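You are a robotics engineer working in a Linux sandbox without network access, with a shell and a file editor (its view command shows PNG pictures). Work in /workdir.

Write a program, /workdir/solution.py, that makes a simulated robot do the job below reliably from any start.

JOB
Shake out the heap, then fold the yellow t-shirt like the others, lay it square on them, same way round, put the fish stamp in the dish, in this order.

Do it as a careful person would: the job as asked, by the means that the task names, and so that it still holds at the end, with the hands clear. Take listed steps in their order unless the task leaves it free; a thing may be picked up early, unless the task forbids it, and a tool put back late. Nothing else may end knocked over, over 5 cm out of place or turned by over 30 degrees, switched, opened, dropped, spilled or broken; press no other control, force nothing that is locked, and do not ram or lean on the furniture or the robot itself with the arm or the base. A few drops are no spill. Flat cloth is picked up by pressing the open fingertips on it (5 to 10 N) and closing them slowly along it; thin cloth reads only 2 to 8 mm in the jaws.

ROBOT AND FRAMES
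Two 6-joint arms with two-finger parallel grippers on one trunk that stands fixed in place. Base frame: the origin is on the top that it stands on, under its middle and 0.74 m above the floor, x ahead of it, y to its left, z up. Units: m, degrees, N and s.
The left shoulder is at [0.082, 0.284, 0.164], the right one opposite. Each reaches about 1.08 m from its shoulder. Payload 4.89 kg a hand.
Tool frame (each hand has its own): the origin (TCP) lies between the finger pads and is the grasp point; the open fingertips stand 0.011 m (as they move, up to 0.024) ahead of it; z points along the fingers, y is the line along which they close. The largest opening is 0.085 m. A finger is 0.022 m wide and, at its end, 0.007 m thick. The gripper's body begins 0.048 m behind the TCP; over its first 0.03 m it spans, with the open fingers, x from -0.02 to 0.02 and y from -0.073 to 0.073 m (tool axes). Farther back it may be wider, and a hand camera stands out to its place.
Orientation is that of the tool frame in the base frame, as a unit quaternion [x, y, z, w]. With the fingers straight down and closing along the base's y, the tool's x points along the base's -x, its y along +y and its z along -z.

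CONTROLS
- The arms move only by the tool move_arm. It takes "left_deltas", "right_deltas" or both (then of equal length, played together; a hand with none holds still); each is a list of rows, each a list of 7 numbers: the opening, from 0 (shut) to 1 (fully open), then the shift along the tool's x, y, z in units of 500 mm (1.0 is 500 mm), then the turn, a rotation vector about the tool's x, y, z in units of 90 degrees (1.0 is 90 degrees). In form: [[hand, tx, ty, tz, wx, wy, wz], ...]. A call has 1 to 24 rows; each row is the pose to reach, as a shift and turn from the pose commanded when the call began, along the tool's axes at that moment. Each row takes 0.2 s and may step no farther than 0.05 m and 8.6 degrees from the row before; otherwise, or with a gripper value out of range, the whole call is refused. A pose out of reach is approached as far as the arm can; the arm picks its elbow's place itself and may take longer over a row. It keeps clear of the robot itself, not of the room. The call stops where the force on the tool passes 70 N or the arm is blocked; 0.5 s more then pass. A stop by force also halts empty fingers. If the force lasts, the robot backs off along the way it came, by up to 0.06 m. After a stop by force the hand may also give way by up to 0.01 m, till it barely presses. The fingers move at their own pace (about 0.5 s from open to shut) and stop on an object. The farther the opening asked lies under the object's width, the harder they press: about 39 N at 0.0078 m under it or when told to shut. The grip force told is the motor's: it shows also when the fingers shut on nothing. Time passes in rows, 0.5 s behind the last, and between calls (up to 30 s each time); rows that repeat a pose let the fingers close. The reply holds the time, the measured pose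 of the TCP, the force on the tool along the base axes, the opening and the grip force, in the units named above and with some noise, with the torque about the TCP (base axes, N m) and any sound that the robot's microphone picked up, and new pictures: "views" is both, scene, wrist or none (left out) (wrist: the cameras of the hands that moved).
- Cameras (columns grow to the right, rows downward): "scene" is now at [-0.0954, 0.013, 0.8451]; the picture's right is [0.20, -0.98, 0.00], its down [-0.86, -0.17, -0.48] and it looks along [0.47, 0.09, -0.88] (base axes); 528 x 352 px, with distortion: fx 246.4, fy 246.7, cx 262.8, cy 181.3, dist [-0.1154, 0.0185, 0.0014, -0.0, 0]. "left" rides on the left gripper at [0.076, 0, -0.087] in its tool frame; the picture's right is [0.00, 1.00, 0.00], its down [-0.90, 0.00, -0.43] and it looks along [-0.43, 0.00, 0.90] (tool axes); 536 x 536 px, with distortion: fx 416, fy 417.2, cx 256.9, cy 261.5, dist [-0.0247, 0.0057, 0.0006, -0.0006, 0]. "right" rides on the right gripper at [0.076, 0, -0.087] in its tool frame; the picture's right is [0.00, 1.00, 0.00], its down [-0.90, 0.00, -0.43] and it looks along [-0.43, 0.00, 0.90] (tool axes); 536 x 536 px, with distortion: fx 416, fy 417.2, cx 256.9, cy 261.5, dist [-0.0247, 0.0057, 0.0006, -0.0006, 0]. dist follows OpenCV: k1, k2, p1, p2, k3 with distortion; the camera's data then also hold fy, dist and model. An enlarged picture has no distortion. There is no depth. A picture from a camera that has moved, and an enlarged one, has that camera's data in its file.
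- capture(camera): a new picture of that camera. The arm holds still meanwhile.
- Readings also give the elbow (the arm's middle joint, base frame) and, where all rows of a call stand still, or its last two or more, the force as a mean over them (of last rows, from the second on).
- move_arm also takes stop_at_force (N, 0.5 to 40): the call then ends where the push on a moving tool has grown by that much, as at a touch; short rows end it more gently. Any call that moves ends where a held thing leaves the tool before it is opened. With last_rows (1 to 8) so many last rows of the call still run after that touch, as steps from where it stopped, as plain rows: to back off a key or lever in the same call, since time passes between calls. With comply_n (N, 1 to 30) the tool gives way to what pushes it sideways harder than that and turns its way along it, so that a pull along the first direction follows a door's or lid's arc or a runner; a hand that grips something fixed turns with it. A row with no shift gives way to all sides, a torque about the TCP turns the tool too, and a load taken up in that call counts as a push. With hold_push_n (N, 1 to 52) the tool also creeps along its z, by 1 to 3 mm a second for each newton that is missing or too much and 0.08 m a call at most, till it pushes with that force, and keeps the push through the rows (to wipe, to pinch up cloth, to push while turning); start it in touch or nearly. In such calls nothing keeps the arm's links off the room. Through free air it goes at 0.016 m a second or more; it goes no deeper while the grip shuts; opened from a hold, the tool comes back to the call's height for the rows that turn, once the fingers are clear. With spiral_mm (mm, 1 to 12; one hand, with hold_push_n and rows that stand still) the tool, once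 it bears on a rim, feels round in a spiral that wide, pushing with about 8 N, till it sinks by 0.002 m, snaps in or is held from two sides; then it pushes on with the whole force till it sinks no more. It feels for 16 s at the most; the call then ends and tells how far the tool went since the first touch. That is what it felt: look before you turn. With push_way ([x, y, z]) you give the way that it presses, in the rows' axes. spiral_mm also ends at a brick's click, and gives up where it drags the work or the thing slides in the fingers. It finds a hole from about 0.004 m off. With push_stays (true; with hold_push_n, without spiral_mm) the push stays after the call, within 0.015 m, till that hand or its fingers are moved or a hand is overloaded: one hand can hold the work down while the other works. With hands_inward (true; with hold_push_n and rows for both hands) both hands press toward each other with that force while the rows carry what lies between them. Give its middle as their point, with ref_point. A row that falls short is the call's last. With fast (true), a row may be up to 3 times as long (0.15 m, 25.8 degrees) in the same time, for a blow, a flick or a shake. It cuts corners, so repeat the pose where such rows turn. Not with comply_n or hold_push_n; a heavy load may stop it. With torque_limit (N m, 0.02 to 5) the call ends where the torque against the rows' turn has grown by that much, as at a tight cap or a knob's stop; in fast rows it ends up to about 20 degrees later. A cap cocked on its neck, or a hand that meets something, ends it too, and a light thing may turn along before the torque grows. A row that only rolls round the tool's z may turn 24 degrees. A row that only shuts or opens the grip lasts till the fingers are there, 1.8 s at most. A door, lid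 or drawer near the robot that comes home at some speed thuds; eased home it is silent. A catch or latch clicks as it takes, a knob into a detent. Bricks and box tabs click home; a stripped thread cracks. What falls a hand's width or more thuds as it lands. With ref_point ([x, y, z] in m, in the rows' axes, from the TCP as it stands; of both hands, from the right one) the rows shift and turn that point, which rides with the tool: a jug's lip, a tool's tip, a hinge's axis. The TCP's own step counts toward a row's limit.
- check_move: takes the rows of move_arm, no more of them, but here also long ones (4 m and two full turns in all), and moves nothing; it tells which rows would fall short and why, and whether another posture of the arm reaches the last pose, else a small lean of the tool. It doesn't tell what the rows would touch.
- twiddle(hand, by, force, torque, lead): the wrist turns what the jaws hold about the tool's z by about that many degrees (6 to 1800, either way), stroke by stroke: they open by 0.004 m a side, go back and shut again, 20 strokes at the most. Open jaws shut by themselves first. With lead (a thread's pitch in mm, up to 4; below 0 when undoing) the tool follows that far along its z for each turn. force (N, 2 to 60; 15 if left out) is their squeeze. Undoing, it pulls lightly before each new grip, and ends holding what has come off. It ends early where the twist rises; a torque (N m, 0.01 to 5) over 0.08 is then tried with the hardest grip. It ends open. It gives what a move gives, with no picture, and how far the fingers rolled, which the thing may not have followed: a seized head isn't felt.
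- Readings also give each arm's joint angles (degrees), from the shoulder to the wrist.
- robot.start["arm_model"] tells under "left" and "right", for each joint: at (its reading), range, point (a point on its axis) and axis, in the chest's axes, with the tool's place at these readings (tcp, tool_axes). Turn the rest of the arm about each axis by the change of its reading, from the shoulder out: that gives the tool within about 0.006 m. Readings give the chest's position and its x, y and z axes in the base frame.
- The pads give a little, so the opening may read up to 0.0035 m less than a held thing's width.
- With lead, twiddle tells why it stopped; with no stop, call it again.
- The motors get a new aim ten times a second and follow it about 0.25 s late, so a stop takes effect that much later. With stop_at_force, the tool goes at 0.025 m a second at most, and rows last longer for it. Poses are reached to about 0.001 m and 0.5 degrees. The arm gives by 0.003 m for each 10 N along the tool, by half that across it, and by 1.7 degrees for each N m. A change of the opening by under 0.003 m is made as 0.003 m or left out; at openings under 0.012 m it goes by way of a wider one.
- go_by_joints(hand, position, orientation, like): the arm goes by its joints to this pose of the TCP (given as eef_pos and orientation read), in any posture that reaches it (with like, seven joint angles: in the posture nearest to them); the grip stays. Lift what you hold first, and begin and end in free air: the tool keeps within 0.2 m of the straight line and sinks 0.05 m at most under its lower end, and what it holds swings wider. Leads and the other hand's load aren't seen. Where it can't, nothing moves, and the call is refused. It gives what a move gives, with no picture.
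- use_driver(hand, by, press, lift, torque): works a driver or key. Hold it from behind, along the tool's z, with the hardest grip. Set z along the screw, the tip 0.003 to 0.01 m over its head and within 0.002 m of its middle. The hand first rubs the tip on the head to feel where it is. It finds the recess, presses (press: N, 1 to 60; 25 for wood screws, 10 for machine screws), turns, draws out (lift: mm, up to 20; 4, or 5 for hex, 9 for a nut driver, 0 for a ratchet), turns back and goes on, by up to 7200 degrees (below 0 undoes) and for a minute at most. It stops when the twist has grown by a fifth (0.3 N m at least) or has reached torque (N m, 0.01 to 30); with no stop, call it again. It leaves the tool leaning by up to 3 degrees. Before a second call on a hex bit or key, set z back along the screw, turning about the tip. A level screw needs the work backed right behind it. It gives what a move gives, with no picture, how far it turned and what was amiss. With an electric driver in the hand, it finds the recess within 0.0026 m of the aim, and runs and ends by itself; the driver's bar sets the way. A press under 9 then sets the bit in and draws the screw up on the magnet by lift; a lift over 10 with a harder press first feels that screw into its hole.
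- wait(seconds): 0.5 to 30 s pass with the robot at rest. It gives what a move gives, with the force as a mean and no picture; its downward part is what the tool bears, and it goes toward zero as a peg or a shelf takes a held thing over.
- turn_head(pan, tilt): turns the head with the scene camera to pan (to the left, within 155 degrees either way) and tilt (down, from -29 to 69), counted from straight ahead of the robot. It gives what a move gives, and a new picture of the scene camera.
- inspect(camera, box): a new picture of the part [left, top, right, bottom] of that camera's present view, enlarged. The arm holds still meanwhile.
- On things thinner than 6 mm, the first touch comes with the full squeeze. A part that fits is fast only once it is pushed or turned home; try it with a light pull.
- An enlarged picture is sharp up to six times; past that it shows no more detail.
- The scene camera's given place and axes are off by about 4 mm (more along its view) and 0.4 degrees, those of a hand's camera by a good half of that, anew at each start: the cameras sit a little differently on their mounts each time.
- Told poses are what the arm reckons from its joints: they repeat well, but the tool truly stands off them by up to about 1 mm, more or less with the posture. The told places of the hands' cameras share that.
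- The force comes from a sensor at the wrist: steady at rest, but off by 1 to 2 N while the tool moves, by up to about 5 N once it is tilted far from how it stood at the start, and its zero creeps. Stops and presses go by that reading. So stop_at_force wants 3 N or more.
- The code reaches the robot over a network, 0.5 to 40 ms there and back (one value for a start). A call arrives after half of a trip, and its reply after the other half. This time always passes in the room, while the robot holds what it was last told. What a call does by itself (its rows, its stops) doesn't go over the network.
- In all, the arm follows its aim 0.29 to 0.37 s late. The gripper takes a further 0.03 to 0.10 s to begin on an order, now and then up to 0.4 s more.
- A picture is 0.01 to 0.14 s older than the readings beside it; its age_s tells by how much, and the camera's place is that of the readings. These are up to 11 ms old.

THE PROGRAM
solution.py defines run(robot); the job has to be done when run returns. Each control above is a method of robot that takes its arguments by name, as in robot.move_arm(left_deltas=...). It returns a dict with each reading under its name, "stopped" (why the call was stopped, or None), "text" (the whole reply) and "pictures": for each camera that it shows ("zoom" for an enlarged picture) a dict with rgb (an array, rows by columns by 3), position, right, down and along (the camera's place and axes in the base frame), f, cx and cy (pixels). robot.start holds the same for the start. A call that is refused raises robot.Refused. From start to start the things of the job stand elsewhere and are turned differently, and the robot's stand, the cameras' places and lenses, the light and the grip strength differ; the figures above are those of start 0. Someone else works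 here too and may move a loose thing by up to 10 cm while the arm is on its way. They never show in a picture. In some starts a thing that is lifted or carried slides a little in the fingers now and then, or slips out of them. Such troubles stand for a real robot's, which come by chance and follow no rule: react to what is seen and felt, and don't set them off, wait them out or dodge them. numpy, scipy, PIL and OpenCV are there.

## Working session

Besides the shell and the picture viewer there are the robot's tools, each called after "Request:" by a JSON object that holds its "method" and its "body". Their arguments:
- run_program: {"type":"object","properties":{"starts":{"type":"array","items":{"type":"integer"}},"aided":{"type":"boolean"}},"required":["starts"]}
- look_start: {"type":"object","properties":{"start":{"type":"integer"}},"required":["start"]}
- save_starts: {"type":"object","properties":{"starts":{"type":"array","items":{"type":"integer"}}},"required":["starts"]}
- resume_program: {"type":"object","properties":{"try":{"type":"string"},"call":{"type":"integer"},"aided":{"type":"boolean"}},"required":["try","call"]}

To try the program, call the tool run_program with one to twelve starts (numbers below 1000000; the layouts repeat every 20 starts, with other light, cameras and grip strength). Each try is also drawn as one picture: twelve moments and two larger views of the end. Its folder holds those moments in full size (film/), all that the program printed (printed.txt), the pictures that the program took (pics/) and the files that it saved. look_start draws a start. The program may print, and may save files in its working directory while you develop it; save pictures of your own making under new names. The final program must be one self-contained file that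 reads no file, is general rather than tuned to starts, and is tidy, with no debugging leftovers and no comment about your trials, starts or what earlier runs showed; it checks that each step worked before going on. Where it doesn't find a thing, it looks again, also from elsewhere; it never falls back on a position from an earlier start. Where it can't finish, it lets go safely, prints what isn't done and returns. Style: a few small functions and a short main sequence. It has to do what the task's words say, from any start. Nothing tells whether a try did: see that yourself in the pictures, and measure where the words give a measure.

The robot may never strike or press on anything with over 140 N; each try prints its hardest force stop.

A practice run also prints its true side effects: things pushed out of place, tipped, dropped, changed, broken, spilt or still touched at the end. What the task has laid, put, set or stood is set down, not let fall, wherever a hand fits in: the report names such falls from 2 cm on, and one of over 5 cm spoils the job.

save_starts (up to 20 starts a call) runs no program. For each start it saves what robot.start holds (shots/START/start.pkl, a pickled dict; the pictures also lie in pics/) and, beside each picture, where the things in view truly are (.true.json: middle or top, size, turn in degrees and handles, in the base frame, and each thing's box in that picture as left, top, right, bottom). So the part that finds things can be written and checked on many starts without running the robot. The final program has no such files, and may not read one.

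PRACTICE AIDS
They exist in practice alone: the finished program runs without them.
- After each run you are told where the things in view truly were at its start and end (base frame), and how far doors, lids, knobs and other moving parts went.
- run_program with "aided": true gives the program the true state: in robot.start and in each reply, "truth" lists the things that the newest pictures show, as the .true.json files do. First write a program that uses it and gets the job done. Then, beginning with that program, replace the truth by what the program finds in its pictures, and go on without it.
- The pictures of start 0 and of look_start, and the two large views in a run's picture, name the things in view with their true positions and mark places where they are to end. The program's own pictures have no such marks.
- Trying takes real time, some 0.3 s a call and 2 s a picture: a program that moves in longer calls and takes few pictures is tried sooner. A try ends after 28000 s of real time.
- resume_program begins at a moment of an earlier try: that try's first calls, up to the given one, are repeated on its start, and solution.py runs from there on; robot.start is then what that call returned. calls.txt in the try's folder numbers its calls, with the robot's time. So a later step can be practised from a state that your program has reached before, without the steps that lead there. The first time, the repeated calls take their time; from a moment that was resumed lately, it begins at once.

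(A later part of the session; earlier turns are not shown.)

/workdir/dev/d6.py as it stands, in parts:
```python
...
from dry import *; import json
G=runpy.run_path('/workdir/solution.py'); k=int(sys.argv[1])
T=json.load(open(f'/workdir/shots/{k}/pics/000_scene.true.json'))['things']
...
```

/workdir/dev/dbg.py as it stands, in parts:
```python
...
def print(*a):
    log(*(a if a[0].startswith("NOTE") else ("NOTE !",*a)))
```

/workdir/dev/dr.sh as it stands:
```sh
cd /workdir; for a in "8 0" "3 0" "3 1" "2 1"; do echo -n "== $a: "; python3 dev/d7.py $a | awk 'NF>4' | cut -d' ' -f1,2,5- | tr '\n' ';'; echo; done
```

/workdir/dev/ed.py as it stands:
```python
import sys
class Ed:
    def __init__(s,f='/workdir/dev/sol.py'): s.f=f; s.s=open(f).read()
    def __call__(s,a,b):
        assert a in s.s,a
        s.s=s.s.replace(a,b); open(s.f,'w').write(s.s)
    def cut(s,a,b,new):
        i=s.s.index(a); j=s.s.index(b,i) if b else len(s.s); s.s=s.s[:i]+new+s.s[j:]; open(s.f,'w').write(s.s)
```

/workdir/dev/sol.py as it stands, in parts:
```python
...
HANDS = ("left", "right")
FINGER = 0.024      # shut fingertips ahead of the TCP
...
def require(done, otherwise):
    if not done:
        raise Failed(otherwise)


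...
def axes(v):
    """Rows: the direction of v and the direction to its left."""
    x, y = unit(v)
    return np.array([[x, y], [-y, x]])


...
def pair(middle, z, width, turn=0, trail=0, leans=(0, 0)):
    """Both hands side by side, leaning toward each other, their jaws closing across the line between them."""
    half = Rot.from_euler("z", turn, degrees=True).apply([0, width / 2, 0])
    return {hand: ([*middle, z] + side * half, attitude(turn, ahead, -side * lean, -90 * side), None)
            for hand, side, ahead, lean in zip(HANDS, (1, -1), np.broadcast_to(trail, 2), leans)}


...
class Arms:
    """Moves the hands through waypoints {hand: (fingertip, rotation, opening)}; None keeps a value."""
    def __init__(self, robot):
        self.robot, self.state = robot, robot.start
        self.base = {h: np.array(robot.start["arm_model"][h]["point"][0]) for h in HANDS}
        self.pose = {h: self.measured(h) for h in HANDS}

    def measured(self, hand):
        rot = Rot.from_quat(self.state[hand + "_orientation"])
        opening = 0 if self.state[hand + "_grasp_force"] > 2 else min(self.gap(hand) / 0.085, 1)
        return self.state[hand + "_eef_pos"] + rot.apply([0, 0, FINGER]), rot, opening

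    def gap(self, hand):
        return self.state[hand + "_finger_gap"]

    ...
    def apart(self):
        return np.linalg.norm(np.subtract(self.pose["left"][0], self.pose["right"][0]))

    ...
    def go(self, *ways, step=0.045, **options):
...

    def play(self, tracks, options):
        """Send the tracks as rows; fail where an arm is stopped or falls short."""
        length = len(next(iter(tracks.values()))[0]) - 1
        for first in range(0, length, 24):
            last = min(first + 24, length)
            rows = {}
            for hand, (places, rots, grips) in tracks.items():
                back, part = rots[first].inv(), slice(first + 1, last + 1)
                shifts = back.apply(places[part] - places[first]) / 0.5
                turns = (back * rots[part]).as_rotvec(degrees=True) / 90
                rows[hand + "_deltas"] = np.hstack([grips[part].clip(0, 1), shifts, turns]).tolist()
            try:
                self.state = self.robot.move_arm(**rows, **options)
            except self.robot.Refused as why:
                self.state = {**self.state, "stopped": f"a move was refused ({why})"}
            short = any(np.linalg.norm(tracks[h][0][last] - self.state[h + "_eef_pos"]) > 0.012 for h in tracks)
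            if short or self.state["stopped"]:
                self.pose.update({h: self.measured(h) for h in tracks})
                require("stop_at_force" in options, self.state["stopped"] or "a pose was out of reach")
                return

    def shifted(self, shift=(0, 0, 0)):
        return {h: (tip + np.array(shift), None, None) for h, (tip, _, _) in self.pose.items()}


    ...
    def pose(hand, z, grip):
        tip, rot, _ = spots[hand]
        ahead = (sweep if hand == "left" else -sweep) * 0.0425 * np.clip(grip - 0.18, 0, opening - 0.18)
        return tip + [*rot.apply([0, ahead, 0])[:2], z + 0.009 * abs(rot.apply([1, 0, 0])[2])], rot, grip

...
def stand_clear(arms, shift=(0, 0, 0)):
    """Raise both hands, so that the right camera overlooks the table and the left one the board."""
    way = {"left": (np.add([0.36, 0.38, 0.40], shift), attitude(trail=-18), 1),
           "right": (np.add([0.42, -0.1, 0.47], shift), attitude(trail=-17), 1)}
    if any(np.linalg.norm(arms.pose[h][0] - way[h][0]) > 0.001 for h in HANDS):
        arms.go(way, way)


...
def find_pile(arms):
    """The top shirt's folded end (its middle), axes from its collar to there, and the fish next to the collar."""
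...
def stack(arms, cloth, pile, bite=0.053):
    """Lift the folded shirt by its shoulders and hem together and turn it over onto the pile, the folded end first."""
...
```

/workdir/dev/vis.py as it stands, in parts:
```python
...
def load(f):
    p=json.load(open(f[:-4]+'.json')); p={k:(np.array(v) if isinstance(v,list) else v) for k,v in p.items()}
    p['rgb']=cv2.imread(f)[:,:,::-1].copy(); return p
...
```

```bash
cd /workdir; cp dev/sol.py solution.py; cat runs/034_*/printed.txt
```

```text
0.13 84 a pose was out of reach clock: 18.5
left_eef_pos: [0.4444, 0.5273, 0.2782]
left_orientation: [0.649, 0.738, -0.016, 0.185]
left_force: [-0.2, 1.5, -2.2]
left_ft_torque: [-0.28, -0.11, -0.02]
left_finger_gap: 0.0
left_grasp_force: 21.3
left_joint angles: [-49.3, -20.3, 0.0, 118.4, 95.9, 68.7, -132.4]
left_elbow: [-0.031, 0. [0.4444, 0.5273, 0.2782]
0.13 96 a pose was out of reach clock: 29.7
left_eef_pos: [0.4565, -0.3125, 0.1034]
left_orientation: [0.988, 0.066, -0.128, -0.05]
left_force: [-0.6, 0.0, 0.8]
left_ft_torque: [0.01, -0.08, -0.01]
left_finger_gap: 0.0568
left_grasp_force: 0.0
left_joint angles: [49.8, 64.0, 0.0, 24.6, 75.1, 81.6, -123.5]
left_elbow: [0.3009, 0.12 [0.4565, -0.3125, 0.1034]
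0.122 84 ok
0.122 96 ok
0.114 84 ok
0.114 96 ok
0.13 84 a pose was out of reach clock: 18.7
left_eef_pos: [0.4917, 0.4635, 0.2774]
left_orientation: [0.793, 0.559, 0.041, 0.239]
left_force: [0.3, 0.7, 0.9]
left_ft_torque: [-0.06, 0.11, -0.03]
left_finger_gap: 0.0
left_grasp_force: 29.4
left_joint angles: [-40.5, -18.7, 0.0, 120.5, 104.2, 62.0, -149.6]
left_elbow: [-0.0391, 0.32 [0.4917, 0.4635, 0.2774]
0.13 96 a pose was out of reach clock: 30.8
left_eef_pos: [0.4581, -0.3116, 0.0607]
left_orientation: [0.987, 0.065, -0.137, -0.051]
left_force: [0.2, -0.1, -0.4]
left_ft_torque: [0.01, 0.05, 0.0]
left_finger_gap: 0.0559
left_grasp_force: 0.1
left_joint angles: [49.5, 65.0, 0.0, 28.9, 79.7, 80.9, -124.1]
left_elbow: [0.305, 0.1221 [0.4581, -0.3116, 0.0607]
0.122 84 ok
0.122 96 ok
0.114 84 ok
0.114 96 ok
```

```bash
cd /workdir; cat runs/034_start3/calls.txt | tr '\n' ';'; cat dev/sol.py > solution.py; cat >> solution.py <<'E'


def run(robot):
    arms = Arms(robot); pile = find_pile(arms)
    Arms.holds = lambda *a, **k: True
    log = open("log.txt", "w"); play = Arms.play
    def spy(self, tracks, options):
        try:
            play(self, tracks, options)
        finally:
            s = self.state
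            print(round(self.apart(), 3), s["clock"], s["left_joint angles"], s["right_joint angles"], [l for l in s["text"].split("\n") if l and not l.startswith(("left_", "right_", "chest", "head", "clock", "stops so"))], file=log, flush=True)
    Arms.play = spy
    for w in (0.148, 0.14, 0.135, 0.13, 0.122):
      for ang in (90,):
        F = axes([np.cos(np.radians(ang)), np.sin(np.radians(ang))])
        local = np.array([[u, v] for u in np.arange(0, 0.226, 0.002) for v in (-w / 2 - 0.019, w / 2 + 0.019)])
        globals()["shirt_frame"] = lambda c: (np.array([0.36, -0.345]), F, local)
        clip = np.clip
        np.clip = lambda x, a, b, **k: x if (a, b) == (0.13, 0.148) else clip(x, a, b, **k)
        try:
            stack(arms, None, pile); print(w, ang, "ok")
        except Failed as why:
            print(w, ang, why)
            with suppress(Failed):
                arms.go(arms.shifted((0, 0, 0.1))); stand_clear(arms)
        np.clip = clip
E
cp solution.py dev/narrow.py
```

```text
1 2.9 s move_arm;2 2.9 s capture;3 8.6 s move_arm;4 9.4 s move_arm;5 12.0 s move_arm;6 14.2 s move_arm;7 18.7 s move_arm;8 20.8 s move_arm;9 24.8 s move_arm;10 30.8 s move_arm;11 32.2 s move_arm;12 37.7 s move_arm;13 43.9 s move_arm;14 44.9 s move_arm;15 47.6 s move_arm;16 49.8 s move_arm;17 54.3 s move_arm;18 58.2 s move_arm;19 60.4 s move_arm;20 64.0 s move_arm;21 69.3 s move_arm;22 71.9 s move_arm;23 74.1 s move_arm;24 78.9 s move_arm;25 82.8 s move_arm;26 85.0 s move_arm;27 88.6 s move_arm;28 94.3 s move_arm;29 95.3 s move_arm;30 97.9 s move_arm;31 100.1 s move_arm;32 103.9 s move_arm;33 107.0 s move_arm;34 109.3 s move_arm;35 113.0 s move_arm;36 118.8 s move_arm;37 121.4 s move_arm;38 123.7 s move_arm;39 127.7 s move_arm;40 130.7 s move_arm;41 132.9 s move_arm;42 136.6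 s move_arm;
```

Request:
{"method": "run_program", "body": {"starts": [3], "aided": true}}

```text
start 3: the program ran to its end; ended at 129 s after 37 calls; force stops 0; side effects: none; picture: runs/035_start3/film.png
truly, at the start (base frame, m): yellow t-shirt middle [0.427, -0.114, 0.032], its own corners (two of the hem, then the upper outer ends) [[0.506, -0.11, 0.001], [0.434, -0.119, 0.001], [0.378, -0.016, 0.001], [0.482, -0.191, 0.001]], the middle of its top edge [0.343, -0.092, 0.005], 20% lying open; fish stamp middle [0.211, 0.265, 0.023], turned 72.0 degrees; dish top [0.344, 0.221, 0.013], turned 72.0 degrees; dish middle [0.344, 0.221, 0.017], turned 72.0 degrees; folded yellow t-shirt middle [0.365, 0.43, 0.04], turned 73.0 degrees; shirt board middle [0.339, 0.365, 0.005], turned 72.0 degrees; folded yellow t-shirt middle [0.356, 0.428, 0.019], turned 70.0 degrees
truly, at the end (base frame, m): yellow t-shirt middle [0.427, -0.114, 0.032], its own corners (two of the hem, then the upper outer ends) [[0.506, -0.11, 0.001], [0.434, -0.119, 0.001], [0.378, -0.016, 0.001], [0.482, -0.191, 0.001]], the middle of its top edge [0.343, -0.092, 0.005], 20% lying open; fish stamp middle [0.211, 0.265, 0.023], turned 72.0 degrees; dish top [0.344, 0.221, 0.013], turned 72.0 degrees; folded yellow t-shirt middle [0.365, 0.43, 0.04], turned 73.0 degrees; folded yellow t-shirt middle [0.356, 0.428, 0.019], turned 70.0 degrees; shirt board middle [0.339, 0.365, 0.005], turned 72.0 degrees; dish middle [0.344, 0.221, 0.017], turned 72.0 degrees
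0.148 90 ok
0.14 90 ok
0.135 90 ok
0.13 90 ok
0.122 90 ok
```

```bash
cd /workdir; cp dev/sol_032.py solution.py; cut -c1-600 runs/035_*/log.txt
```

```text
0.148 8.5 [50.1, 70.7, 0.0, 19.6, 71.2, 79.5, -130.4] [-12.4, -17.2, 0.0, 150.1, 119.6, 85.7, -13.3] ["left joints allow a turn about the tool's z of: [40.0, -300.0]", "right joints allow a turn about the tool's z of: [180.0, -160.0]"]
0.148 11.1 [49.4, 65.4, 0.0, 32.9, 79.7, 79.9, -131.1] [-9.0, -14.2, 0.0, 153.2, 128.6, 84.2, -9.8] ["left joints allow a turn about the tool's z of: [40.0, -300.0]", "right joints allow a turn about the tool's z of: [180.0, -160.0]"]
0.148 13.5 [40.2, 34.2, 0.0, 56.5, 71.9, 79.9, -130.1] [23.9, -16.5, 0.0, 115.4, 87.9, 87.1, 14.5] ["left joints allow a turn about the tool's z of: [40.0, -300.0]", "right joints allow a turn about the tool's z of: [160.0, -190.0]"]
0.148 17.9 [-39.2, -15.5, 0.0, 118.8, 105.8, 62.2, -148.9] [57.5, 38.1, 0.0, 60.1, 121.9, 108.3, -22.5] ["left joints allow a turn about the tool's z of: [20.0, -320.0]", "right joints allow a turn about the tool's z of: [190.0, -150.0]"]
0.148 21.8 [-31.8, 4.2, 0.0, 124.2, 98.4, 103.0, -132.7] [53.9, 50.6, 0.0, 58.4, 105.1, 59.5, -17.9] ["left joints allow a turn about the tool's z of: [40.0, -300.0]", "right joints allow a turn about the tool's z of: [190.0, -150.0]"]
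0.148 24.1 [-31.8, -1.2, 0.0, 117.9, 83.0, 106.3, -130.6] [53.8, 47.9, 0.0, 53.5, 95.6, 54.7, -18.3] ["left joints allow a turn about the tool's z of: [40.0, -300.0]", "right joints allow a turn about the tool's z of: [190.0, -150.0]"]
0.489 27.9 [-14.1, -14.5, 0.0, 88.6, 55.6, 94.8, -13.2] [21.9, 10.4, 0.0, 54.0, 48.4, 83.7, 20.9] ["left joints allow a turn about the tool's z of: [160.0, -180.0]", "right joints allow a turn about the tool's z of: [150.0, -190.0]"]
0.14 33.5 [50.4, 69.5, 0.0, 21.9, 72.6, 79.5, -129.9] [-12.6, -17.1, 0.0, 150.1, 120.4, 85.4, -13.4] ["left joints allow a turn about the tool's z of: [40.0, -300.0]", "right joints allow a turn about the tool's z of: [180.0, -160.0]"]
0.14 36.2 [49.5, 65.2, 0.0, 33.4, 79.6, 79.7, -130.8] [-9.1, -14.0, 0.0, 153.2, 129.5, 84.0, -10.0] ["left joints allow a turn about the tool's z of: [40.0, -300.0]", "right joints allow a turn about the tool's z of: [180.0, -160.0]"]
0.14 38.4 [40.4, 33.7, 0.0, 57.5, 72.5, 79.5, -130.1] [23.6, -16.5, 0.0, 115.6, 88.8, 86.8, 14.0] ["left joints allow a turn about the tool's z of: [40.0, -300.0]", "right joints allow a turn about the tool's z of: [160.0, -180.0]"]
0.14 42.9 [-39.1, -15.9, 0.0, 119.0, 105.5, 62.2, -149.3] [57.6, 38.6, 0.0, 59.2, 121.8, 108.4, -22.5] ["left joints allow a turn about the tool's z of: [20.0, -320.0]", "right joints allow a turn about the tool's z of: [190.0, -150.0]"]
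0.14 45.9 [-31.5, 3.9, 0.0, 124.6, 98.4, 102.8, -132.2] [54.0, 51.0, 0.0, 57.4, 104.7, 59.8, -17.9] ["left joints allow a turn about the tool's z of: [40.0, -300.0]", "right joints allow a turn about the tool's z of: [190.0, -150.0]"]
0.14 49.0 [-31.5, -1.3, 0.0, 118.1, 82.7, 106.1, -130.1] [54.0, 48.7, 0.0, 51.9, 94.8, 54.7, -18.2] ["left joints allow a turn about the tool's z of: [40.0, -300.0]", "right joints allow a turn about the tool's z of: [190.0, -150.0]"]
0.489 52.6 [-14.1, -14.5, 0.0, 88.6, 55.6, 94.7, -13.2] [21.8, 10.4, 0.0, 53.9, 48.3, 83.7, 20.9] ["left joints allow a turn about the tool's z of: [160.0, -180.0]", "right joints allow a turn about the tool's z of: [150.0, -190.0]"]
0.135 58.6 [50.6, 69.1, 0.0, 22.8, 73.1, 79.7, -129.8] [-12.4, -17.1, 0.0, 150.3, 121.0, 85.3, -13.5] ["left joints allow a turn about the tool's z of: [40.0, -300.0]", "right joints allow a turn about the tool's z of: [180.0, -160.0]"]
0.135 61.4 [49.7, 64.6, 0.0, 34.6, 80.5, 79.8, -130.7] [-9.6, -14.1, 0.0, 153.5, 130.3, 83.5, -10.8] ["left joints allow a turn about the tool's z of: [40.0, -300.0]", "right joints allow a turn about the tool's z of: [180.0, -160.0]"]
0.135 64.5 [40.6, 33.7, 0.0, 57.5, 72.4, 79.5, -129.7] [23.1, -16.6, 0.0, 115.8, 89.1, 86.4, 13.8] ["left joints allow a turn about the tool's z of: [40.0, -300.0]", "right joints allow a turn about the tool's z of: [160.0, -180.0]"]
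0.135 68.1 [-38.8, -15.9, 0.0, 119.1, 105.5, 62.0, -149.0] [57.7, 39.1, 0.0, 58.3, 121.2, 108.4, -22.3] ["left joints allow a turn about the tool's z of: [20.0, -320.0]", "right joints allow a turn about the tool's z of: [190.0, -150.0]"]
0.135 71.1 [-31.3, 3.6, 0.0, 124.8, 98.5, 102.6, -132.2] [54.1, 51.7, 0.0, 56.4, 104.3, 59.7, -17.5] ["left joints allow a turn about the tool's z of: [40.0, -300.0]", "right joints allow a turn about the tool's z of: [190.0, -150.0]"]
0.135 74.2 [-31.0, -1.5, 0.0, 118.3, 82.7, 106.1, -129.7] [54.1, 48.9, 0.0, 51.6, 95.0, 54.8, -18.1] ["left joints allow a turn about the tool's z of: [40.0, -300.0]", "right joints allow a turn about the tool's z of: [190.0, -150.0]"]
0.489 77.8 [-14.2, -14.5, 0.0, 88.6, 55.6, 94.8, -13.2] [21.9, 10.4, 0.0, 53.9, 48.3, 83.8, 20.9] ["left joints allow a turn about the tool's z of: [160.0, -180.0]", "right joints allow a turn about the tool's z of: [150.0, -190.0]"]
0.13 83.9 [50.6, 68.9, 0.0, 23.2, 73.0, 79.6, -129.5] [-12.8, -16.9, 0.0, 150.3, 121.6, 85.1, -13.6] ["left joints allow a turn about the tool's z of: [40.0, -300.0]", "right joints allow a turn about the tool's z of: [180.0, -160.0]"]
0.13 86.7 [49.8, 64.2, 0.0, 35.2, 80.7, 79.8, -130.5] [-9.3, -13.5, 0.0, 153.1, 130.3, 83.4, -10.7] ["left joints allow a turn about the tool's z of: [40.0, -300.0]", "right joints allow a turn about the tool's z of: [180.0, -160.0]"]
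0.13 89.8 [40.8, 33.5, 0.0, 57.8, 72.5, 79.7, -129.5] [23.0, -16.6, 0.0, 115.8, 89.7, 86.3, 13.6] ["left joints allow a turn about the tool's z of: [40.0, -300.0]", "right joints allow a turn about the tool's z of: [160.0, -180.0]"]
0.13 93.8 [-38.6, -16.2, 0.0, 119.4, 105.8, 62.1, -148.6] [57.8, 39.5, 0.0, 57.6, 121.0, 108.6, -22.3] ["left joints allow a turn about the tool's z of: [20.0, -320.0]", "right joints allow a turn about the tool's z of: [190.0, -150.0]"]
0.13 97.0 [-30.9, 3.4, 0.0, 125.1, 98.6, 102.6, -131.8] [54.2, 52.2, 0.0, 55.5, 103.9, 59.7, -17.5] ["left joints allow a turn about the tool's z of: [40.0, -300.0]", "right joints allow a turn about the tool's z of: [190.0, -150.0]"]
0.13 99.3 [-30.8, -1.7, 0.0, 118.6, 82.7, 105.9, -129.4] [54.1, 49.6, 0.0, 50.4, 94.2, 54.8, -18.5] ["left joints allow a turn about the tool's z of: [40.0, -300.0]", "right joints allow a turn about the tool's z of: [190.0, -150.0]"]
0.489 103.8 [-14.1, -14.5, 0.0, 88.7, 55.7, 94.8, -13.3] [21.9, 10.4, 0.0, 54.0, 48.4, 83.7, 20.8] ["left joints allow a turn about the tool's z of: [160.0, -180.0]", "right joints allow a turn about the tool's z of: [150.0, -190.0]"]
0.122 109.5 [50.9, 68.0, 0.0, 25.0, 74.2, 79.6, -129.4] [-12.9, -16.8, 0.0, 150.3, 122.4, 84.8, -14.0] ["left joints allow a turn about the tool's z of: [40.0, -300.0]", "right joints allow a turn about the tool's z of: [180.0, -160.0]"]
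0.122 111.9 [49.9, 63.8, 0.0, 36.0, 81.2, 79.5, -130.2] [-9.0, -12.6, 0.0, 152.5, 130.7, 83.8, -10.0] ["left joints allow a turn about the tool's z of: [40.0, -300.0]", "right joints allow a turn about the tool's z of: [180.0, -160.0]"]
0.122 115.0 [41.0, 33.4, 0.0, 58.1, 72.5, 79.3, -129.6] [22.5, -16.7, 0.0, 116.0, 90.4, 86.0, 12.8] ["left joints allow a turn about the tool's z of: [40.0, -300.0]", "right joints allow a turn about the tool's z of: [160.0, -180.0]"]
0.122 119.4 [-38.0, -16.4, 0.0, 119.3, 105.3, 62.5, -147.9] [57.7, 40.0, 0.0, 56.5, 120.2, 108.5, -22.1] ["left joints allow a turn about the tool's z of: [20.0, -320.0]", "right joints allow a turn about the tool's z of: [190.0, -150.0]"]
0.122 123.3 [-30.6, 3.2, 0.0, 125.3, 98.4, 102.2, -131.3] [54.2, 52.6, 0.0, 54.8, 104.0, 59.5, -17.3] ["left joints allow a turn about the tool's z of: [40.0, -300.0]", "right joints allow a turn about the tool's z of: [190.0, -150.0]"]
0.122 125.5 [-30.4, -2.0, 0.0, 118.8, 82.6, 105.8, -129.2] [54.2, 50.1, 0.0, 49.5, 94.2, 54.7, -17.9] ["left joints allow a turn about the tool's z of: [40.0, -300.0]", "right joints allow a turn about the tool's z of: [190.0, -150.0]"]
0.489 129.2 [-14.0, -14.4, 0.0, 88.7, 55.5, 94.8, -13.2] [22.0, 10.2, 0.0, 54.1, 48.7, 83.8, 20.8] ["left joints allow a turn about the tool's z of: [160.0, -180.0]", "right joints allow a turn about the tool's z of: [150.0, -190.0]"]
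```

```bash
cd /workdir; sed -e 's/for w in (0.148, 0.14, 0.135, 0.13, 0.122)/for w in (0.13, 0.148)/' -e 's/for ang in (90,)/for ang in (84, 96)/' -e 's/s\["left_joint angles"\], s\["right_joint angles"\],/*[(np.int32(1000*(self.measured(h)[0]-tracks[h][0][-1]-tracks[h][1][-1].apply([0,0,FINGER]))).tolist(), (self.measured(h)[1]*tracks[h][1][-1].inv()).as_rotvec(degrees=True).round(1).tolist()) for h in tracks], s["left_joint angles"],/' dev/narrow.py > solution.py; cat >> solution.py <<'E'
_run = run
class Spy:
    def __init__(s, r): s.r = r; s.f = open("texts.txt", "w")
    def __getattr__(s, k): return getattr(s.r, k)
    def move_arm(s, **kw):
        o = s.r.move_arm(**kw); print(o["clock"], len(kw["left_deltas"]), o["stopped"], [l for l in o["text"].split("\n") if l and not l.startswith(("left_", "right_", "chest", "head", "clock", "stops so")) and "joints allow" not in l], sorted(set(o) - set(s.r.start)), file=s.f, flush=True); return o
def run(robot): _run(Spy(robot))
E
python3 - <<'E'
import glob,re,numpy as np
for f in sorted(glob.glob('/workdir/runs/03[03]_*/log.txt')):
    P=np.array([[eval(x) for x in re.findall(r'\|(\[.*?\])',l)] for l in open(f) if 'stand_clear' in l and '|' in l]).reshape(-1,6)-[0.3674,0.38,0.4228,0.427,-0.1,0.493]
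    print(f[14:-8],np.int32(abs(P).max(1)*1000))
E
grep -h '!!' runs/03[03]_*/log.txt | sed 's/.*!!//' | sed 's/[0-9.]\+/N/g' | cut -c1-220 | sort | uniq -c | sort -rn | head
```

```text
030_start112 [0 1 1 1 1 1 2 1 1 2 0]
030_start113 [0 1 1 1 1 1 1 1 0 0 1 1]
030_start114 [0 1 1 0 0 1 0 0 0 0 2]
030_start115 [0 1 1 0 0 0 0 0 0 0 1]
030_start116 [0 1 1 1 1 0 1 1 1 1 1 1]
030_start117 [0 1 1 1 0 1 1 1 1 1 1 0]
030_start118 [0 1 1 1 1 1 1 1 1 1 1 1]
030_start119 [0 2 1 1 1 2 2 2 2 1 2]
030_start120 [  1   2   2   0   2 301   0   0   0   0   0   0   0   0   0   0   1]
030_start121 [0 2 1 2 2 2 1 1 1 1 2]
030_start122 [0 0 1 1 1 1 1 1 1 1 1 1]
030_start123 [0 1 2 2 2 2 2 2 1 1 1 1]
033_start1000 [0 0 0 1 0 1 0 1 1 0]
033_start1003 [0 1 1 1 1 1 1 1 1 1 1 2 1 2 1 1 1 1 1 1 1 0 0 1]
033_start1006 [0 1 0 0 1 1 1 0 1 0 1]
033_start1007 [0 0 1 1 0 1 1 1 1 0 1]
033_start1009 [0 0 1 1 0 0 0 1 1 1 1 0]
033_start1010 [0 1 1 1 1 1 1 1 1 1]
033_start1011 [0 1 1 1 1 1 1 1 1 1 1]
033_start116 [0 0 0 0 1 1 1 0 1 0 0 0]
033_start117 [0 1 1 1 1 1 1 1 1 1 1]
033_start118 [0 1 1 1 1 0 1 0 0 0 1]
033_start120 [0 1 1 1 1 1 1 1 1 1]
033_start122 [0 1 1 2 1 1 2 1 1 1 1]
     81  None ['stops so far: N']
     28  stopped in row N (left hand): the force on the tool changed by as much as was asked; the commanded pose now lies on the row's line, as far along as the tool got ["stopped in row N (left hand): the force on the tool chan
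     15  stopped in row N (right hand): the force on the tool changed by as much as was asked; the commanded pose now lies on the row's line, as far along as the tool got ["stopped in row N (right hand): the force on the tool ch
      3  None ['right hand out of reach, approached as far as the arm can: row N (row N: the arm would meet the other arm; short by N m and N degrees)', 'stops so far: N']
      2  stopped in row N (left hand): the force on the tool changed by as much as was asked; the commanded pose now lies on the row's line, as far along as the tool got ['stops so far: N', "stopped in row N (left hand): the for
      1  stopped in row N (right hand): the force on the tool changed by as much as was asked; the commanded pose now lies on the row's line, as far along as the tool got ['stops so far: N', "stopped in row N (right hand): the f
      1  stopped in row N (left hand): the force on the tool passed its limit at N N (the readings are from after the stop); the commanded pose is now the measured one ['stopped in row N (left hand): the force on the tool passed
      1  stopped in row N (left hand): the arm was blocked (arm near the other arm); the commanded pose is now the measured one ['stops so far: N', 'stopped in row N (left hand): the arm was blocked (arm near the other arm); the
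      1  None ['left hand out of reach, approached as far as the arm can: row N (row N: the arm would meet the other arm; short by N m and N degrees)']
      1  None ['left hand out of reach, approached as far as the arm can: row N (row N: the arm would meet the other arm; short by N m and N degrees)', 'stops so far: N']
```

Request:
{"method": "run_program", "body": {"starts": [3], "aided": true}}

```text
start 3: the program ran to its end; ended at 63 s after 22 calls; force stops 0; side effects: none; picture: runs/036_start3/film.png
truly, at the start (base frame, m): yellow t-shirt middle [0.427, -0.114, 0.032], its own corners (two of the hem, then the upper outer ends) [[0.506, -0.11, 0.001], [0.434, -0.119, 0.001], [0.378, -0.016, 0.001], [0.482, -0.191, 0.001]], the middle of its top edge [0.343, -0.092, 0.005], 20% lying open; fish stamp middle [0.211, 0.265, 0.023], turned 72.0 degrees; dish top [0.344, 0.221, 0.013], turned 72.0 degrees; dish middle [0.344, 0.221, 0.017], turned 72.0 degrees; folded yellow t-shirt middle [0.365, 0.43, 0.04], turned 73.0 degrees; shirt board middle [0.339, 0.365, 0.005], turned 72.0 degrees; folded yellow t-shirt middle [0.356, 0.428, 0.019], turned 70.0 degrees
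truly, at the end (base frame, m): yellow t-shirt middle [0.427, -0.114, 0.032], its own corners (two of the hem, then the upper outer ends) [[0.506, -0.11, 0.001], [0.434, -0.119, 0.001], [0.378, -0.016, 0.001], [0.482, -0.191, 0.001]], the middle of its top edge [0.343, -0.092, 0.005], 20% lying open; fish stamp middle [0.211, 0.265, 0.023], turned 72.0 degrees; dish top [0.344, 0.221, 0.013], turned 72.0 degrees; folded yellow t-shirt middle [0.365, 0.43, 0.04], turned 73.0 degrees; folded yellow t-shirt middle [0.356, 0.428, 0.019], turned 70.0 degrees; shirt board middle [0.339, 0.365, 0.005], turned 72.0 degrees; dish middle [0.344, 0.221, 0.017], turned 72.0 degrees
0.13 84 a pose was out of reach
0.13 96 a pose was out of reach
0.148 84 a pose was out of reach
0.148 96 ok
```

```bash
cd /workdir; cp dev/sol_032.py solution.py; cut -d'"' -f1 runs/036_*/log.txt; cut -c1-500 runs/036_*/texts.txt
```

```text
0.13 9.4 ([0, 5, 1], [0.3, -0.2, 0.8]) ([0, 0, 0], [0.0, 0.1, 0.2]) [51.2, 72.3, 0.0, 15.8, 68.4, 81.4, -134.1] [
0.13 11.9 ([0, 4, 2], [-0.0, -0.2, 1.0]) ([0, 0, 1], [-0.1, 0.0, -0.2]) [50.2, 66.8, 0.0, 30.0, 77.2, 81.4, -134.9] [
0.13 14.3 ([-4, 4, 1], [0.0, -0.2, 0.8]) ([0, 0, 0], [-0.0, 0.0, 0.1]) [39.6, 34.6, 0.0, 55.7, 71.5, 79.9, -129.8] [
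0.132 18.3 ([-14, 6, 3], [0.2, -0.3, 0.8]) ([0, 0, 0], [-0.1, 0.1, -0.2]) [-40.8, -18.8, 0.0, 120.4, 103.9, 62.0, -150.0] [
0.132 19.7 ([-5, -2, 0], [1.0, -3.0, 0.1]) ([0, 0, 0], [-0.0, 0.0, 0.0]) [-41.0, -20.3, 0.0, 106.5, 87.7, 62.2, -150.1] [
0.488 23.7 ([-7, -3, -9], [1.2, -3.4, 0.1]) ([1, 0, 0], [0.3, 0.1, 0.3]) [-13.6, -17.9, 0.0, 92.5, 59.4, 94.9, -12.5] [
0.157 29.7 ([27, -4, 14], [-0.8, -4.3, -0.0]) ([1, -1, 0], [-0.1, 0.1, 0.1]) [49.6, 64.8, 0.0, 29.4, 79.9, 80.7, -124.2] [
0.157 30.9 ([0, 0, 0], [-0.1, -0.2, 0.0]) ([0, 0, 0], [-0.1, -0.7, -0.2]) [49.6, 68.5, 0.0, 7.3, 61.6, 80.7, -124.1] [
0.489 36.4 ([-1, 0, 2], [0.1, -0.1, 0.1]) ([-1, 0, 0], [-0.1, -0.3, -0.1]) [-14.1, -14.6, 0.0, 88.2, 55.1, 94.7, -13.1] [
0.147 43.3 ([-1, 11, 5], [1.0, -0.6, 2.5]) ([0, 0, 0], [0.2, -0.1, -0.2]) [50.6, 72.0, 0.0, 15.8, 68.1, 81.7, -132.7] [
0.146 44.3 ([0, 0, -44], [-0.8, -0.1, 0.1]) ([0, 0, -33], [0.7, -4.5, 0.1]) [50.5, 74.9, 0.0, 1.8, 57.6, 81.4, -132.8] ['left hand out of reach, approached as far as the arm can: row 2 (row 2: joint 3 at its end (1 is at the shoulder); short by 0.012 m and 0.0 degrees)', 
0.148 45.7 ([-1, 0, 0], [0.2, 0.1, 0.0]) ([0, 0, 0], [0.1, 0.3, -0.1]) [49.5, 65.4, 0.0, 30.5, 77.7, 78.1, -124.9] [
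0.148 48.4 ([0, 0, 1], [-0.2, -0.1, -0.0]) ([0, 0, 1], [0.0, 0.5, -0.1]) [48.7, 61.8, 0.0, 40.4, 84.2, 78.2, -125.8] [
0.148 50.6 ([0, 0, 0], [0.1, -0.1, 0.1]) ([0, 0, 0], [-0.0, 0.3, -0.0]) [41.4, 32.3, 0.0, 59.7, 73.2, 79.4, -128.8] [
0.148 54.5 ([0, 0, 2], [-0.1, -0.1, 0.1]) ([0, 0, 0], [-0.1, 0.6, -0.1]) [-39.5, -15.7, 0.0, 118.6, 105.3, 62.0, -149.3] [
0.148 57.5 ([0, 0, 2], [0.1, -0.0, -0.1]) ([0, 0, 2], [0.2, 0.2, -0.2]) [-31.8, 3.9, 0.0, 124.0, 98.0, 103.1, -132.5] [
0.148 59.8 ([0, 0, 1], [0.3, -0.0, -0.2]) ([0, -1, 1], [0.3, 0.3, 0.2]) [-31.6, -1.2, 0.0, 117.6, 82.6, 106.5, -130.2] [
0.489 63.4 ([0, 0, 1], [0.2, -0.1, 0.1]) ([1, -1, 0], [0.2, 0.2, -0.1]) [-13.8, -14.4, 0.0, 88.3, 55.4, 94.9, -12.9] [
2.9 11 None [] ["left joints allow a turn about the tool's z of", "right joints allow a turn about the tool's z of"]
8.6 24 None ['left hand out of reach, approached as far as the arm can: row 24 (row 24: joint 3 at its end (1 is at the shoulder); short by 0.005 m and 1.0 degrees)'] ['left hand out of reach, approached as far as the arm can', "left joints allow a turn about the tool's z of", "right joints allow a turn about the tool's z of"]
9.4 1 None [] ["left joints allow a turn about the tool's z of", "right joints allow a turn about the tool's z of"]
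11.9 9 None [] ["left joints allow a turn about the tool's z of", "right joints allow a turn about the tool's z of"]
14.3 8 None [] ["left joints allow a turn about the tool's z of", "right joints allow a turn about the tool's z of"]
18.3 15 None [] ["left joints allow a turn about the tool's z of", "right joints allow a turn about the tool's z of"]
19.7 3 None [] ["left joints allow a turn about the tool's z of", "right joints allow a turn about the tool's z of"]
23.7 17 None [] ["left joints allow a turn about the tool's z of", "right joints allow a turn about the tool's z of"]
29.7 24 None [] ["left joints allow a turn about the tool's z of", "right joints allow a turn about the tool's z of"]
30.9 3 None [] ["left joints allow a turn about the tool's z of", "right joints allow a turn about the tool's z of"]
36.4 24 None [] ["left joints allow a turn about the tool's z of", "right joints allow a turn about the tool's z of"]
42.5 24 None ['left hand out of reach, approached as far as the arm can: row 24 (row 24: joint 3 at its end (1 is at the shoulder); short by 0.012 m and 3.0 degrees)'] ['left hand out of reach, approached as far as the arm can', "left joints allow a turn about the tool's z of", "right joints allow a turn about the tool's z of"]
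43.3 1 None [] ["left joints allow a turn about the tool's z of", "right joints allow a turn about the tool's z of"]
44.3 3 None ['left hand out of reach, approached as far as the arm can: row 2 (row 2: joint 3 at its end (1 is at the shoulder); short by 0.012 m and 0.0 degrees)'] ['left hand out of reach, approached as far as the arm can', "left joints allow a turn about the tool's z of", "right joints allow a turn about the tool's z of"]
45.7 3 None [] ["left joints allow a turn about the tool's z of", "right joints allow a turn about the tool's z of"]
48.4 9 None [] ["left joints allow a turn about the tool's z of", "right joints allow a turn about the tool's z of"]
50.6 8 None [] ["left joints allow a turn about the tool's z of", "right joints allow a turn about the tool's z of"]
54.5 16 None [] ["left joints allow a turn about the tool's z of", "right joints allow a turn about the tool's z of"]
57.5 12 None [] ["left joints allow a turn about the tool's z of", "right joints allow a turn about the tool's z of"]
59.8 8 None [] ["left joints allow a turn about the tool's z of", "right joints allow a turn about the tool's z of"]
63.4 15 None [] ["left joints allow a turn about the tool's z of", "right joints allow a turn about the tool's z of"]
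```

```bash
cd /workdir/dev; python3 - <<'E'
from ed import *
rep=Ed()
rep('''        self.pose = {h: self.measured(h) for h in HANDS}

    def measured(self, hand):
        rot = Rot.from_quat(self.state[hand + "_orientation"])
''','''        self.pose = {h: self.measured(h) for h in HANDS}
        self.commanded = {h: self.tcp(h) for h in HANDS}

    def tcp(self, hand):
        return np.array(self.state[hand + "_eef_pos"]), Rot.from_quat(self.state[hand + "_orientation"])

    def measured(self, hand):
        place, rot = self.tcp(hand)
''')
rep('''return self.state[hand + "_eef_pos"] + rot.apply([0, 0, FINGER])''','''return place + rot.apply([0, 0, FINGER])''')
rep.cut("    def play(self","    def shifted(",'''    def rows(self, hand, places, rots, grips, lead):
        """TCP poses as rows from the commanded pose, the first lead of them easing over from it."""
        place, rot = self.commanded[hand]
        self.commanded[hand] = places[-1], rots[-1]
        moves = np.hstack([rot.inv().apply(places - place) / 0.5, (rot.inv() * rots).as_rotvec(degrees=True) / 90])
        moves[:lead] *= np.linspace(0, 1, lead + 1)[1:, None]
        return np.hstack([grips.clip(0, 1), moves]).tolist()

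    def play(self, tracks, options):
        """Send the tracks as rows; fail where an arm is stopped or falls well short."""
        done, length = 0, len(next(iter(tracks.values()))[0])
        while done < length - 1:
            lead = 0 if all(np.allclose(self.commanded[h][0], tracks[h][0][done]) for h in tracks) else 3
            part = [*[done] * lead, *range(done + 1, length)][:24]
            rows = {h + "_deltas": self.rows(h, *[column[part] for column in tracks[h]], lead) for h in tracks}
            try:
                self.state = self.robot.move_arm(**rows, **options)
            except self.robot.Refused as why:
                self.state = {**self.state, "stopped": f"a move was refused ({why})"}
            short = any(np.linalg.norm(self.commanded[h][0] - self.tcp(h)[0]) > 0.012 for h in tracks)
            if short or self.state["stopped"]:
                self.pose.update({h: self.measured(h) for h in tracks})
                self.commanded = {h: self.tcp(h) for h in HANDS}
                return require("stop_at_force" in options, self.state["stopped"] or "a pose was out of reach")
            self.commanded.update({h: self.tcp(h) for h in tracks if h + " hand out of reach" in self.state["text"]})
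            done = part[-1]

''')
E
cd ..; python3 -c "
import pickle; s=pickle.load(open('shots/0/start.pkl','rb')); print('text' in s, 'stopped' in s)"; sh dev/dr.sh
python3 - <<'E'
t=open('/workdir/runs/036_start3/solution.py').read(); t=t[t.index('\n\ndef run(robot):\n    arms = Arms(robot); pile'):]
t=t.replace("def run(robot): _run(Spy(robot))","""def run(robot):
    A = []; init = Arms.__init__
    Arms.__init__ = lambda s, r: (init(s, r), A.append(s))[0]
    _run(Spy(robot)); arms = A[0]
    for way in (pair((0.35, -0.36), 0.435, 0.29, 90, -60 * np.array([1, 0.7]), (-15, 0)), pair((0.35, -0.2), 0.44, 0.29, -90, 55 * np.array([0.7, 1]), (0, -14)), pair((0.5, 0.42), 0.26, 0.148, 0, 25, (13, 17))):
        try:
            arms.go(pair((0.43, -0.08), 0.45, 0.29)); arms.go(way); arms.pose = {h: arms.measured(h) for h in HANDS}; arms.commanded = {h: arms.tcp(h) for h in HANDS}
            arms.go(pair((0.43, -0.08), 0.45, 0.29)); print("ok")
        except Failed as why: print(why)
""")
open('/workdir/solution.py','w').write(open('/workdir/dev/sol.py').read()+t)
E
```

```text
True True
== 8 0: 20 lay_flat j6 0.025@17;22 let_go wall 0.033@6;23 stand_clear wall 0.028@1;31 pinch wall 0.020@14;38 pinch j6 0.030@22;39 pinch j6 0.030@0;40 pinch j6 0.032@0;41 pinch j6 0.032@0;45 pinch arms 0.032@22;49 stack arms 0.034@4;52 let_go reach 0.020@7;
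== 3 0: 20 lay_flat j6 0.022@17;23 stand_clear wall 0.028@1;31 pinch wall 0.017@14;38 pinch j6 0.032@22;39 pinch j6 0.032@0;40 pinch j6 0.033@0;41 pinch j6 0.033@0;46 pinch reach 0.034@22 arms 0.030@22;50 stack arms 0.029@4;
== 3 1: 21 lay_flat j6 0.030@11;22 let_go j6 0.030@0;32 pinch wall 0.017@14;39 pinch j6 0.032@23;40 pinch j6 0.032@0;41 pinch j6 0.033@0;42 pinch j6 0.033@0;47 pinch reach 0.034@22 arms 0.030@22;51 stack arms 0.029@4;
== 2 1: 21 lay_flat j6 0.029@11;22 let_go j6 0.029@0;32 pinch wall 0.020@14;39 pinch j6 0.030@22;40 pinch j6 0.030@0;41 pinch j6 0.032@0;42 pinch j6 0.032@0;46 pinch arms 0.032@22;50 stack arms 0.034@4;53 let_go reach 0.032@7;
```

Request:
{"method": "run_program", "body": {"starts": [3], "aided": true}}

```text
start 3: the program ran to its end; ended at 85 s after 30 calls; force stops 0; side effects: none; picture: runs/037_start3/film.png
truly, at the start (base frame, m): yellow t-shirt middle [0.427, -0.114, 0.032], its own corners (two of the hem, then the upper outer ends) [[0.506, -0.11, 0.001], [0.434, -0.119, 0.001], [0.378, -0.016, 0.001], [0.482, -0.191, 0.001]], the middle of its top edge [0.343, -0.092, 0.005], 20% lying open; fish stamp middle [0.211, 0.265, 0.023], turned 72.0 degrees; dish top [0.344, 0.221, 0.013], turned 72.0 degrees; dish middle [0.344, 0.221, 0.017], turned 72.0 degrees; folded yellow t-shirt middle [0.365, 0.43, 0.04], turned 73.0 degrees; shirt board middle [0.339, 0.365, 0.005], turned 72.0 degrees; folded yellow t-shirt middle [0.356, 0.428, 0.019], turned 70.0 degrees
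truly, at the end (base frame, m): yellow t-shirt middle [0.427, -0.114, 0.032], its own corners (two of the hem, then the upper outer ends) [[0.506, -0.11, 0.001], [0.434, -0.119, 0.001], [0.378, -0.016, 0.001], [0.482, -0.191, 0.001]], the middle of its top edge [0.343, -0.092, 0.005], 20% lying open; fish stamp middle [0.211, 0.265, 0.023], turned 72.0 degrees; dish top [0.344, 0.221, 0.013], turned 72.0 degrees
0.13 84 a pose was out of reach
0.13 96 ok
0.148 84 a pose was out of reach
0.148 96 ok
ok
ok
ok
```

```bash
cd /workdir; cp dev/sol_032.py solution.py; cut -d'"' -f1 runs/037_*/log.txt | cut -c1-260; grep -E 'reach|stopped' runs/037_*/texts.txt | cut -c1-200
```

```text
0.129 10.3 ([-1, 3, 40], [0.0, -0.3, 0.6]) ([0, 0, 40], [-1.3, 4.8, -0.0]) [51.3, 76.6, 0.0, 1.3, 58.4, 81.3, -134.2] ['left hand out of reach, approached as far as the arm can: row 3 (row 3: joint 3 at its end (1 is at the shoulder); short by 0.003 m and 1.0 
0.131 11.1 ([0, 0, -89], [-0.5, 0.1, -0.0]) ([0, 0, -67], [2.1, -7.9, -0.0]) [51.1, 75.2, 0.0, 2.7, 58.7, 81.0, -134.5] ['left hand out of reach, approached as far as the arm can: row 1 (row 1: joint 3 at its end (1 is at the shoulder); short by 0.023 m and 0.
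0.13 13.0 ([0, 0, 0], [-0.2, -0.3, -0.0]) ([0, 0, 0], [-0.0, 0.8, 0.3]) [50.0, 64.2, 0.0, 32.7, 79.4, 78.0, -124.4] [
0.13 15.6 ([0, -1, 2], [-0.3, -0.3, -0.1]) ([0, -1, 1], [-0.6, 0.3, -0.0]) [49.2, 60.9, 0.0, 42.0, 85.4, 78.0, -125.4] [
0.13 17.8 ([0, 0, 0], [-0.2, -0.3, -0.4]) ([1, 0, 0], [-0.2, 0.5, 0.4]) [42.0, 31.5, 0.0, 61.0, 74.1, 79.3, -128.8] [
0.13 21.9 ([1, 0, 1], [0.1, -0.2, -0.2]) ([0, 0, -2], [-0.2, 0.6, 0.1]) [-38.4, -16.2, 0.0, 119.2, 105.9, 62.1, -148.6] [
0.13 24.9 ([1, 0, 0], [0.0, -0.4, -0.3]) ([-1, 0, 0], [-0.1, 0.4, 0.1]) [-30.9, 3.4, 0.0, 124.8, 98.5, 102.5, -132.0] [
0.13 27.1 ([2, 0, 0], [-0.1, -0.2, -0.4]) ([0, 0, 0], [0.1, 0.7, -0.1]) [-30.8, -1.6, 0.0, 118.1, 82.5, 105.8, -129.8] [
0.489 30.8 ([0, 0, 0], [0.2, -0.5, -0.1]) ([2, 1, -1], [0.0, 0.5, 0.1]) [-14.0, -14.6, 0.0, 88.6, 55.7, 94.9, -13.2] [
0.146 36.7 ([-1, 10, 45], [0.4, -0.7, 2.4]) ([0, 0, 39], [-1.8, 5.3, 0.2]) [50.6, 74.8, 0.0, 4.3, 59.7, 81.5, -132.9] ['left hand out of reach, approached as far as the arm can: row 24 (row 24: joint 3 at its end (1 is at the shoulder); short by 0.012 m and 3.
0.146 37.8 ([0, 1, -90], [-0.1, -0.1, 0.0]) ([0, -1, -66], [2.5, -7.7, 0.0]) [50.6, 75.2, 0.0, 1.9, 57.9, 81.5, -132.9] ['left hand out of reach, approached as far as the arm can: row 1 (row 1: joint 3 at its end (1 is at the shoulder); short by 0.023 m and 0.
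0.148 39.6 ([0, 0, 0], [0.2, -0.2, -0.1]) ([0, 0, 0], [0.2, 0.2, -0.3]) [49.6, 65.6, 0.0, 29.9, 77.6, 78.3, -124.8] [
0.148 42.1 ([0, -1, 2], [-0.4, 0.0, -0.1]) ([1, -1, 1], [-0.4, -0.3, -0.4]) [48.7, 61.9, 0.0, 40.1, 84.1, 78.1, -125.9] [
0.148 44.3 ([0, 0, 0], [0.1, -0.2, -0.1]) ([0, 0, 0], [-0.2, 0.1, -0.0]) [41.4, 32.2, 0.0, 59.7, 73.3, 79.5, -129.0] [
0.148 48.2 ([0, 0, 1], [0.2, 0.1, 0.0]) ([1, 0, 0], [-0.1, -0.1, 0.0]) [-39.2, -15.5, 0.0, 118.5, 105.4, 62.3, -149.2] [
0.148 51.3 ([0, 0, 1], [0.2, 0.0, -0.1]) ([2, 0, 1], [0.1, 0.1, -0.4]) [-31.7, 4.1, 0.0, 124.0, 98.1, 103.1, -132.3] [
0.148 53.5 ([0, 0, 1], [0.2, -0.1, -0.2]) ([1, 0, 0], [-0.0, -0.1, -0.2]) [-31.6, -1.3, 0.0, 117.7, 82.7, 106.4, -130.2] [
0.489 57.1 ([0, 0, 0], [0.2, -0.2, -0.1]) ([1, 0, 0], [-0.1, -0.1, -0.3]) [-13.9, -14.6, 0.0, 88.5, 55.5, 94.8, -13.2] [
0.29 60.2 ([0, 0, 0], [0.2, 0.1, -0.2]) ([0, 0, 0], [0.2, 0.1, 0.0]) [28.8, 3.6, 0.0, 67.2, 70.5, 90.2, -61.3] [
0.29 63.6 ([0, 0, 0], [0.4, 0.1, 0.0]) ([0, 0, 0], [0.1, 0.3, -0.1]) [56.1, 18.0, 0.0, 83.4, 149.7, 47.2, 67.6] [
0.29 67.1 ([0, 0, -1], [-0.7, 0.1, -0.2]) ([0, 0, -1], [-0.0, -0.2, -0.2]) [28.3, 3.0, 0.0, 68.4, 71.6, 89.3, -61.9] [
0.29 67.9 ([0, 0, -1], [-0.6, -0.0, -0.2]) ([0, 0, 0], [-0.0, -0.3, -0.2]) [28.4, 3.0, 0.0, 68.3, 71.6, 89.5, -61.7] [
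0.29 71.5 ([0, 0, 0], [-0.1, -0.1, 0.1]) ([0, 0, -1], [-0.3, -0.5, -0.0]) [34.0, 18.3, 0.0, 66.1, 108.6, 58.9, -139.1] [
0.29 75.2 ([1, 1, 0], [-0.2, -0.3, -0.2]) ([0, 0, -1], [0.2, 0.5, 0.3]) [28.5, 3.1, 0.0, 68.1, 71.6, 90.0, -61.8] [
0.29 76.0 ([1, 0, 0], [-0.1, -0.2, -0.4]) ([0, 0, -1], [0.1, 0.4, 0.2]) [28.5, 3.2, 0.0, 68.0, 71.4, 90.1, -61.8] [
0.148 80.3 ([3, 0, -1], [0.0, -0.1, -0.2]) ([0, 0, 0], [0.2, 0.4, -0.1]) [-42.2, -16.4, 0.0, 117.6, 104.5, 65.9, -133.4] [
0.29 85.1 ([0, 0, 1], [-0.2, -0.1, -0.1]) ([0, 1, -1], [-0.1, -0.2, -0.0]) [28.6, 3.1, 0.0, 67.7, 71.1, 89.9, -61.5] [
9.1 24 None ['left hand out of reach, approached as far as the arm can: row 24 (row 24: joint 3 at its end (1 is at the shoulder); short by 0.005 m and 1.0 degrees)'] ['left hand out of reach, approac
10.3 4 None ['left hand out of reach, approached as far as the arm can: row 3 (row 3: joint 3 at its end (1 is at the shoulder); short by 0.003 m and 1.0 degrees)'] ['left hand out of reach, approache
11.1 3 None ['left hand out of reach, approached as far as the arm can: row 1 (row 1: joint 3 at its end (1 is at the shoulder); short by 0.023 m and 0.0 degrees)'] ['left hand out of reach, approache
36.7 24 None ['left hand out of reach, approached as far as the arm can: row 24 (row 24: joint 3 at its end (1 is at the shoulder); short by 0.012 m and 3.0 degrees)'] ['left hand out of reach, approa
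37.8 3 None ['left hand out of reach, approached as far as the arm can: row 1 (row 1: joint 3 at its end (1 is at the shoulder); short by 0.023 m and 0.0 degrees)'] ['left hand out of reach, approache
```

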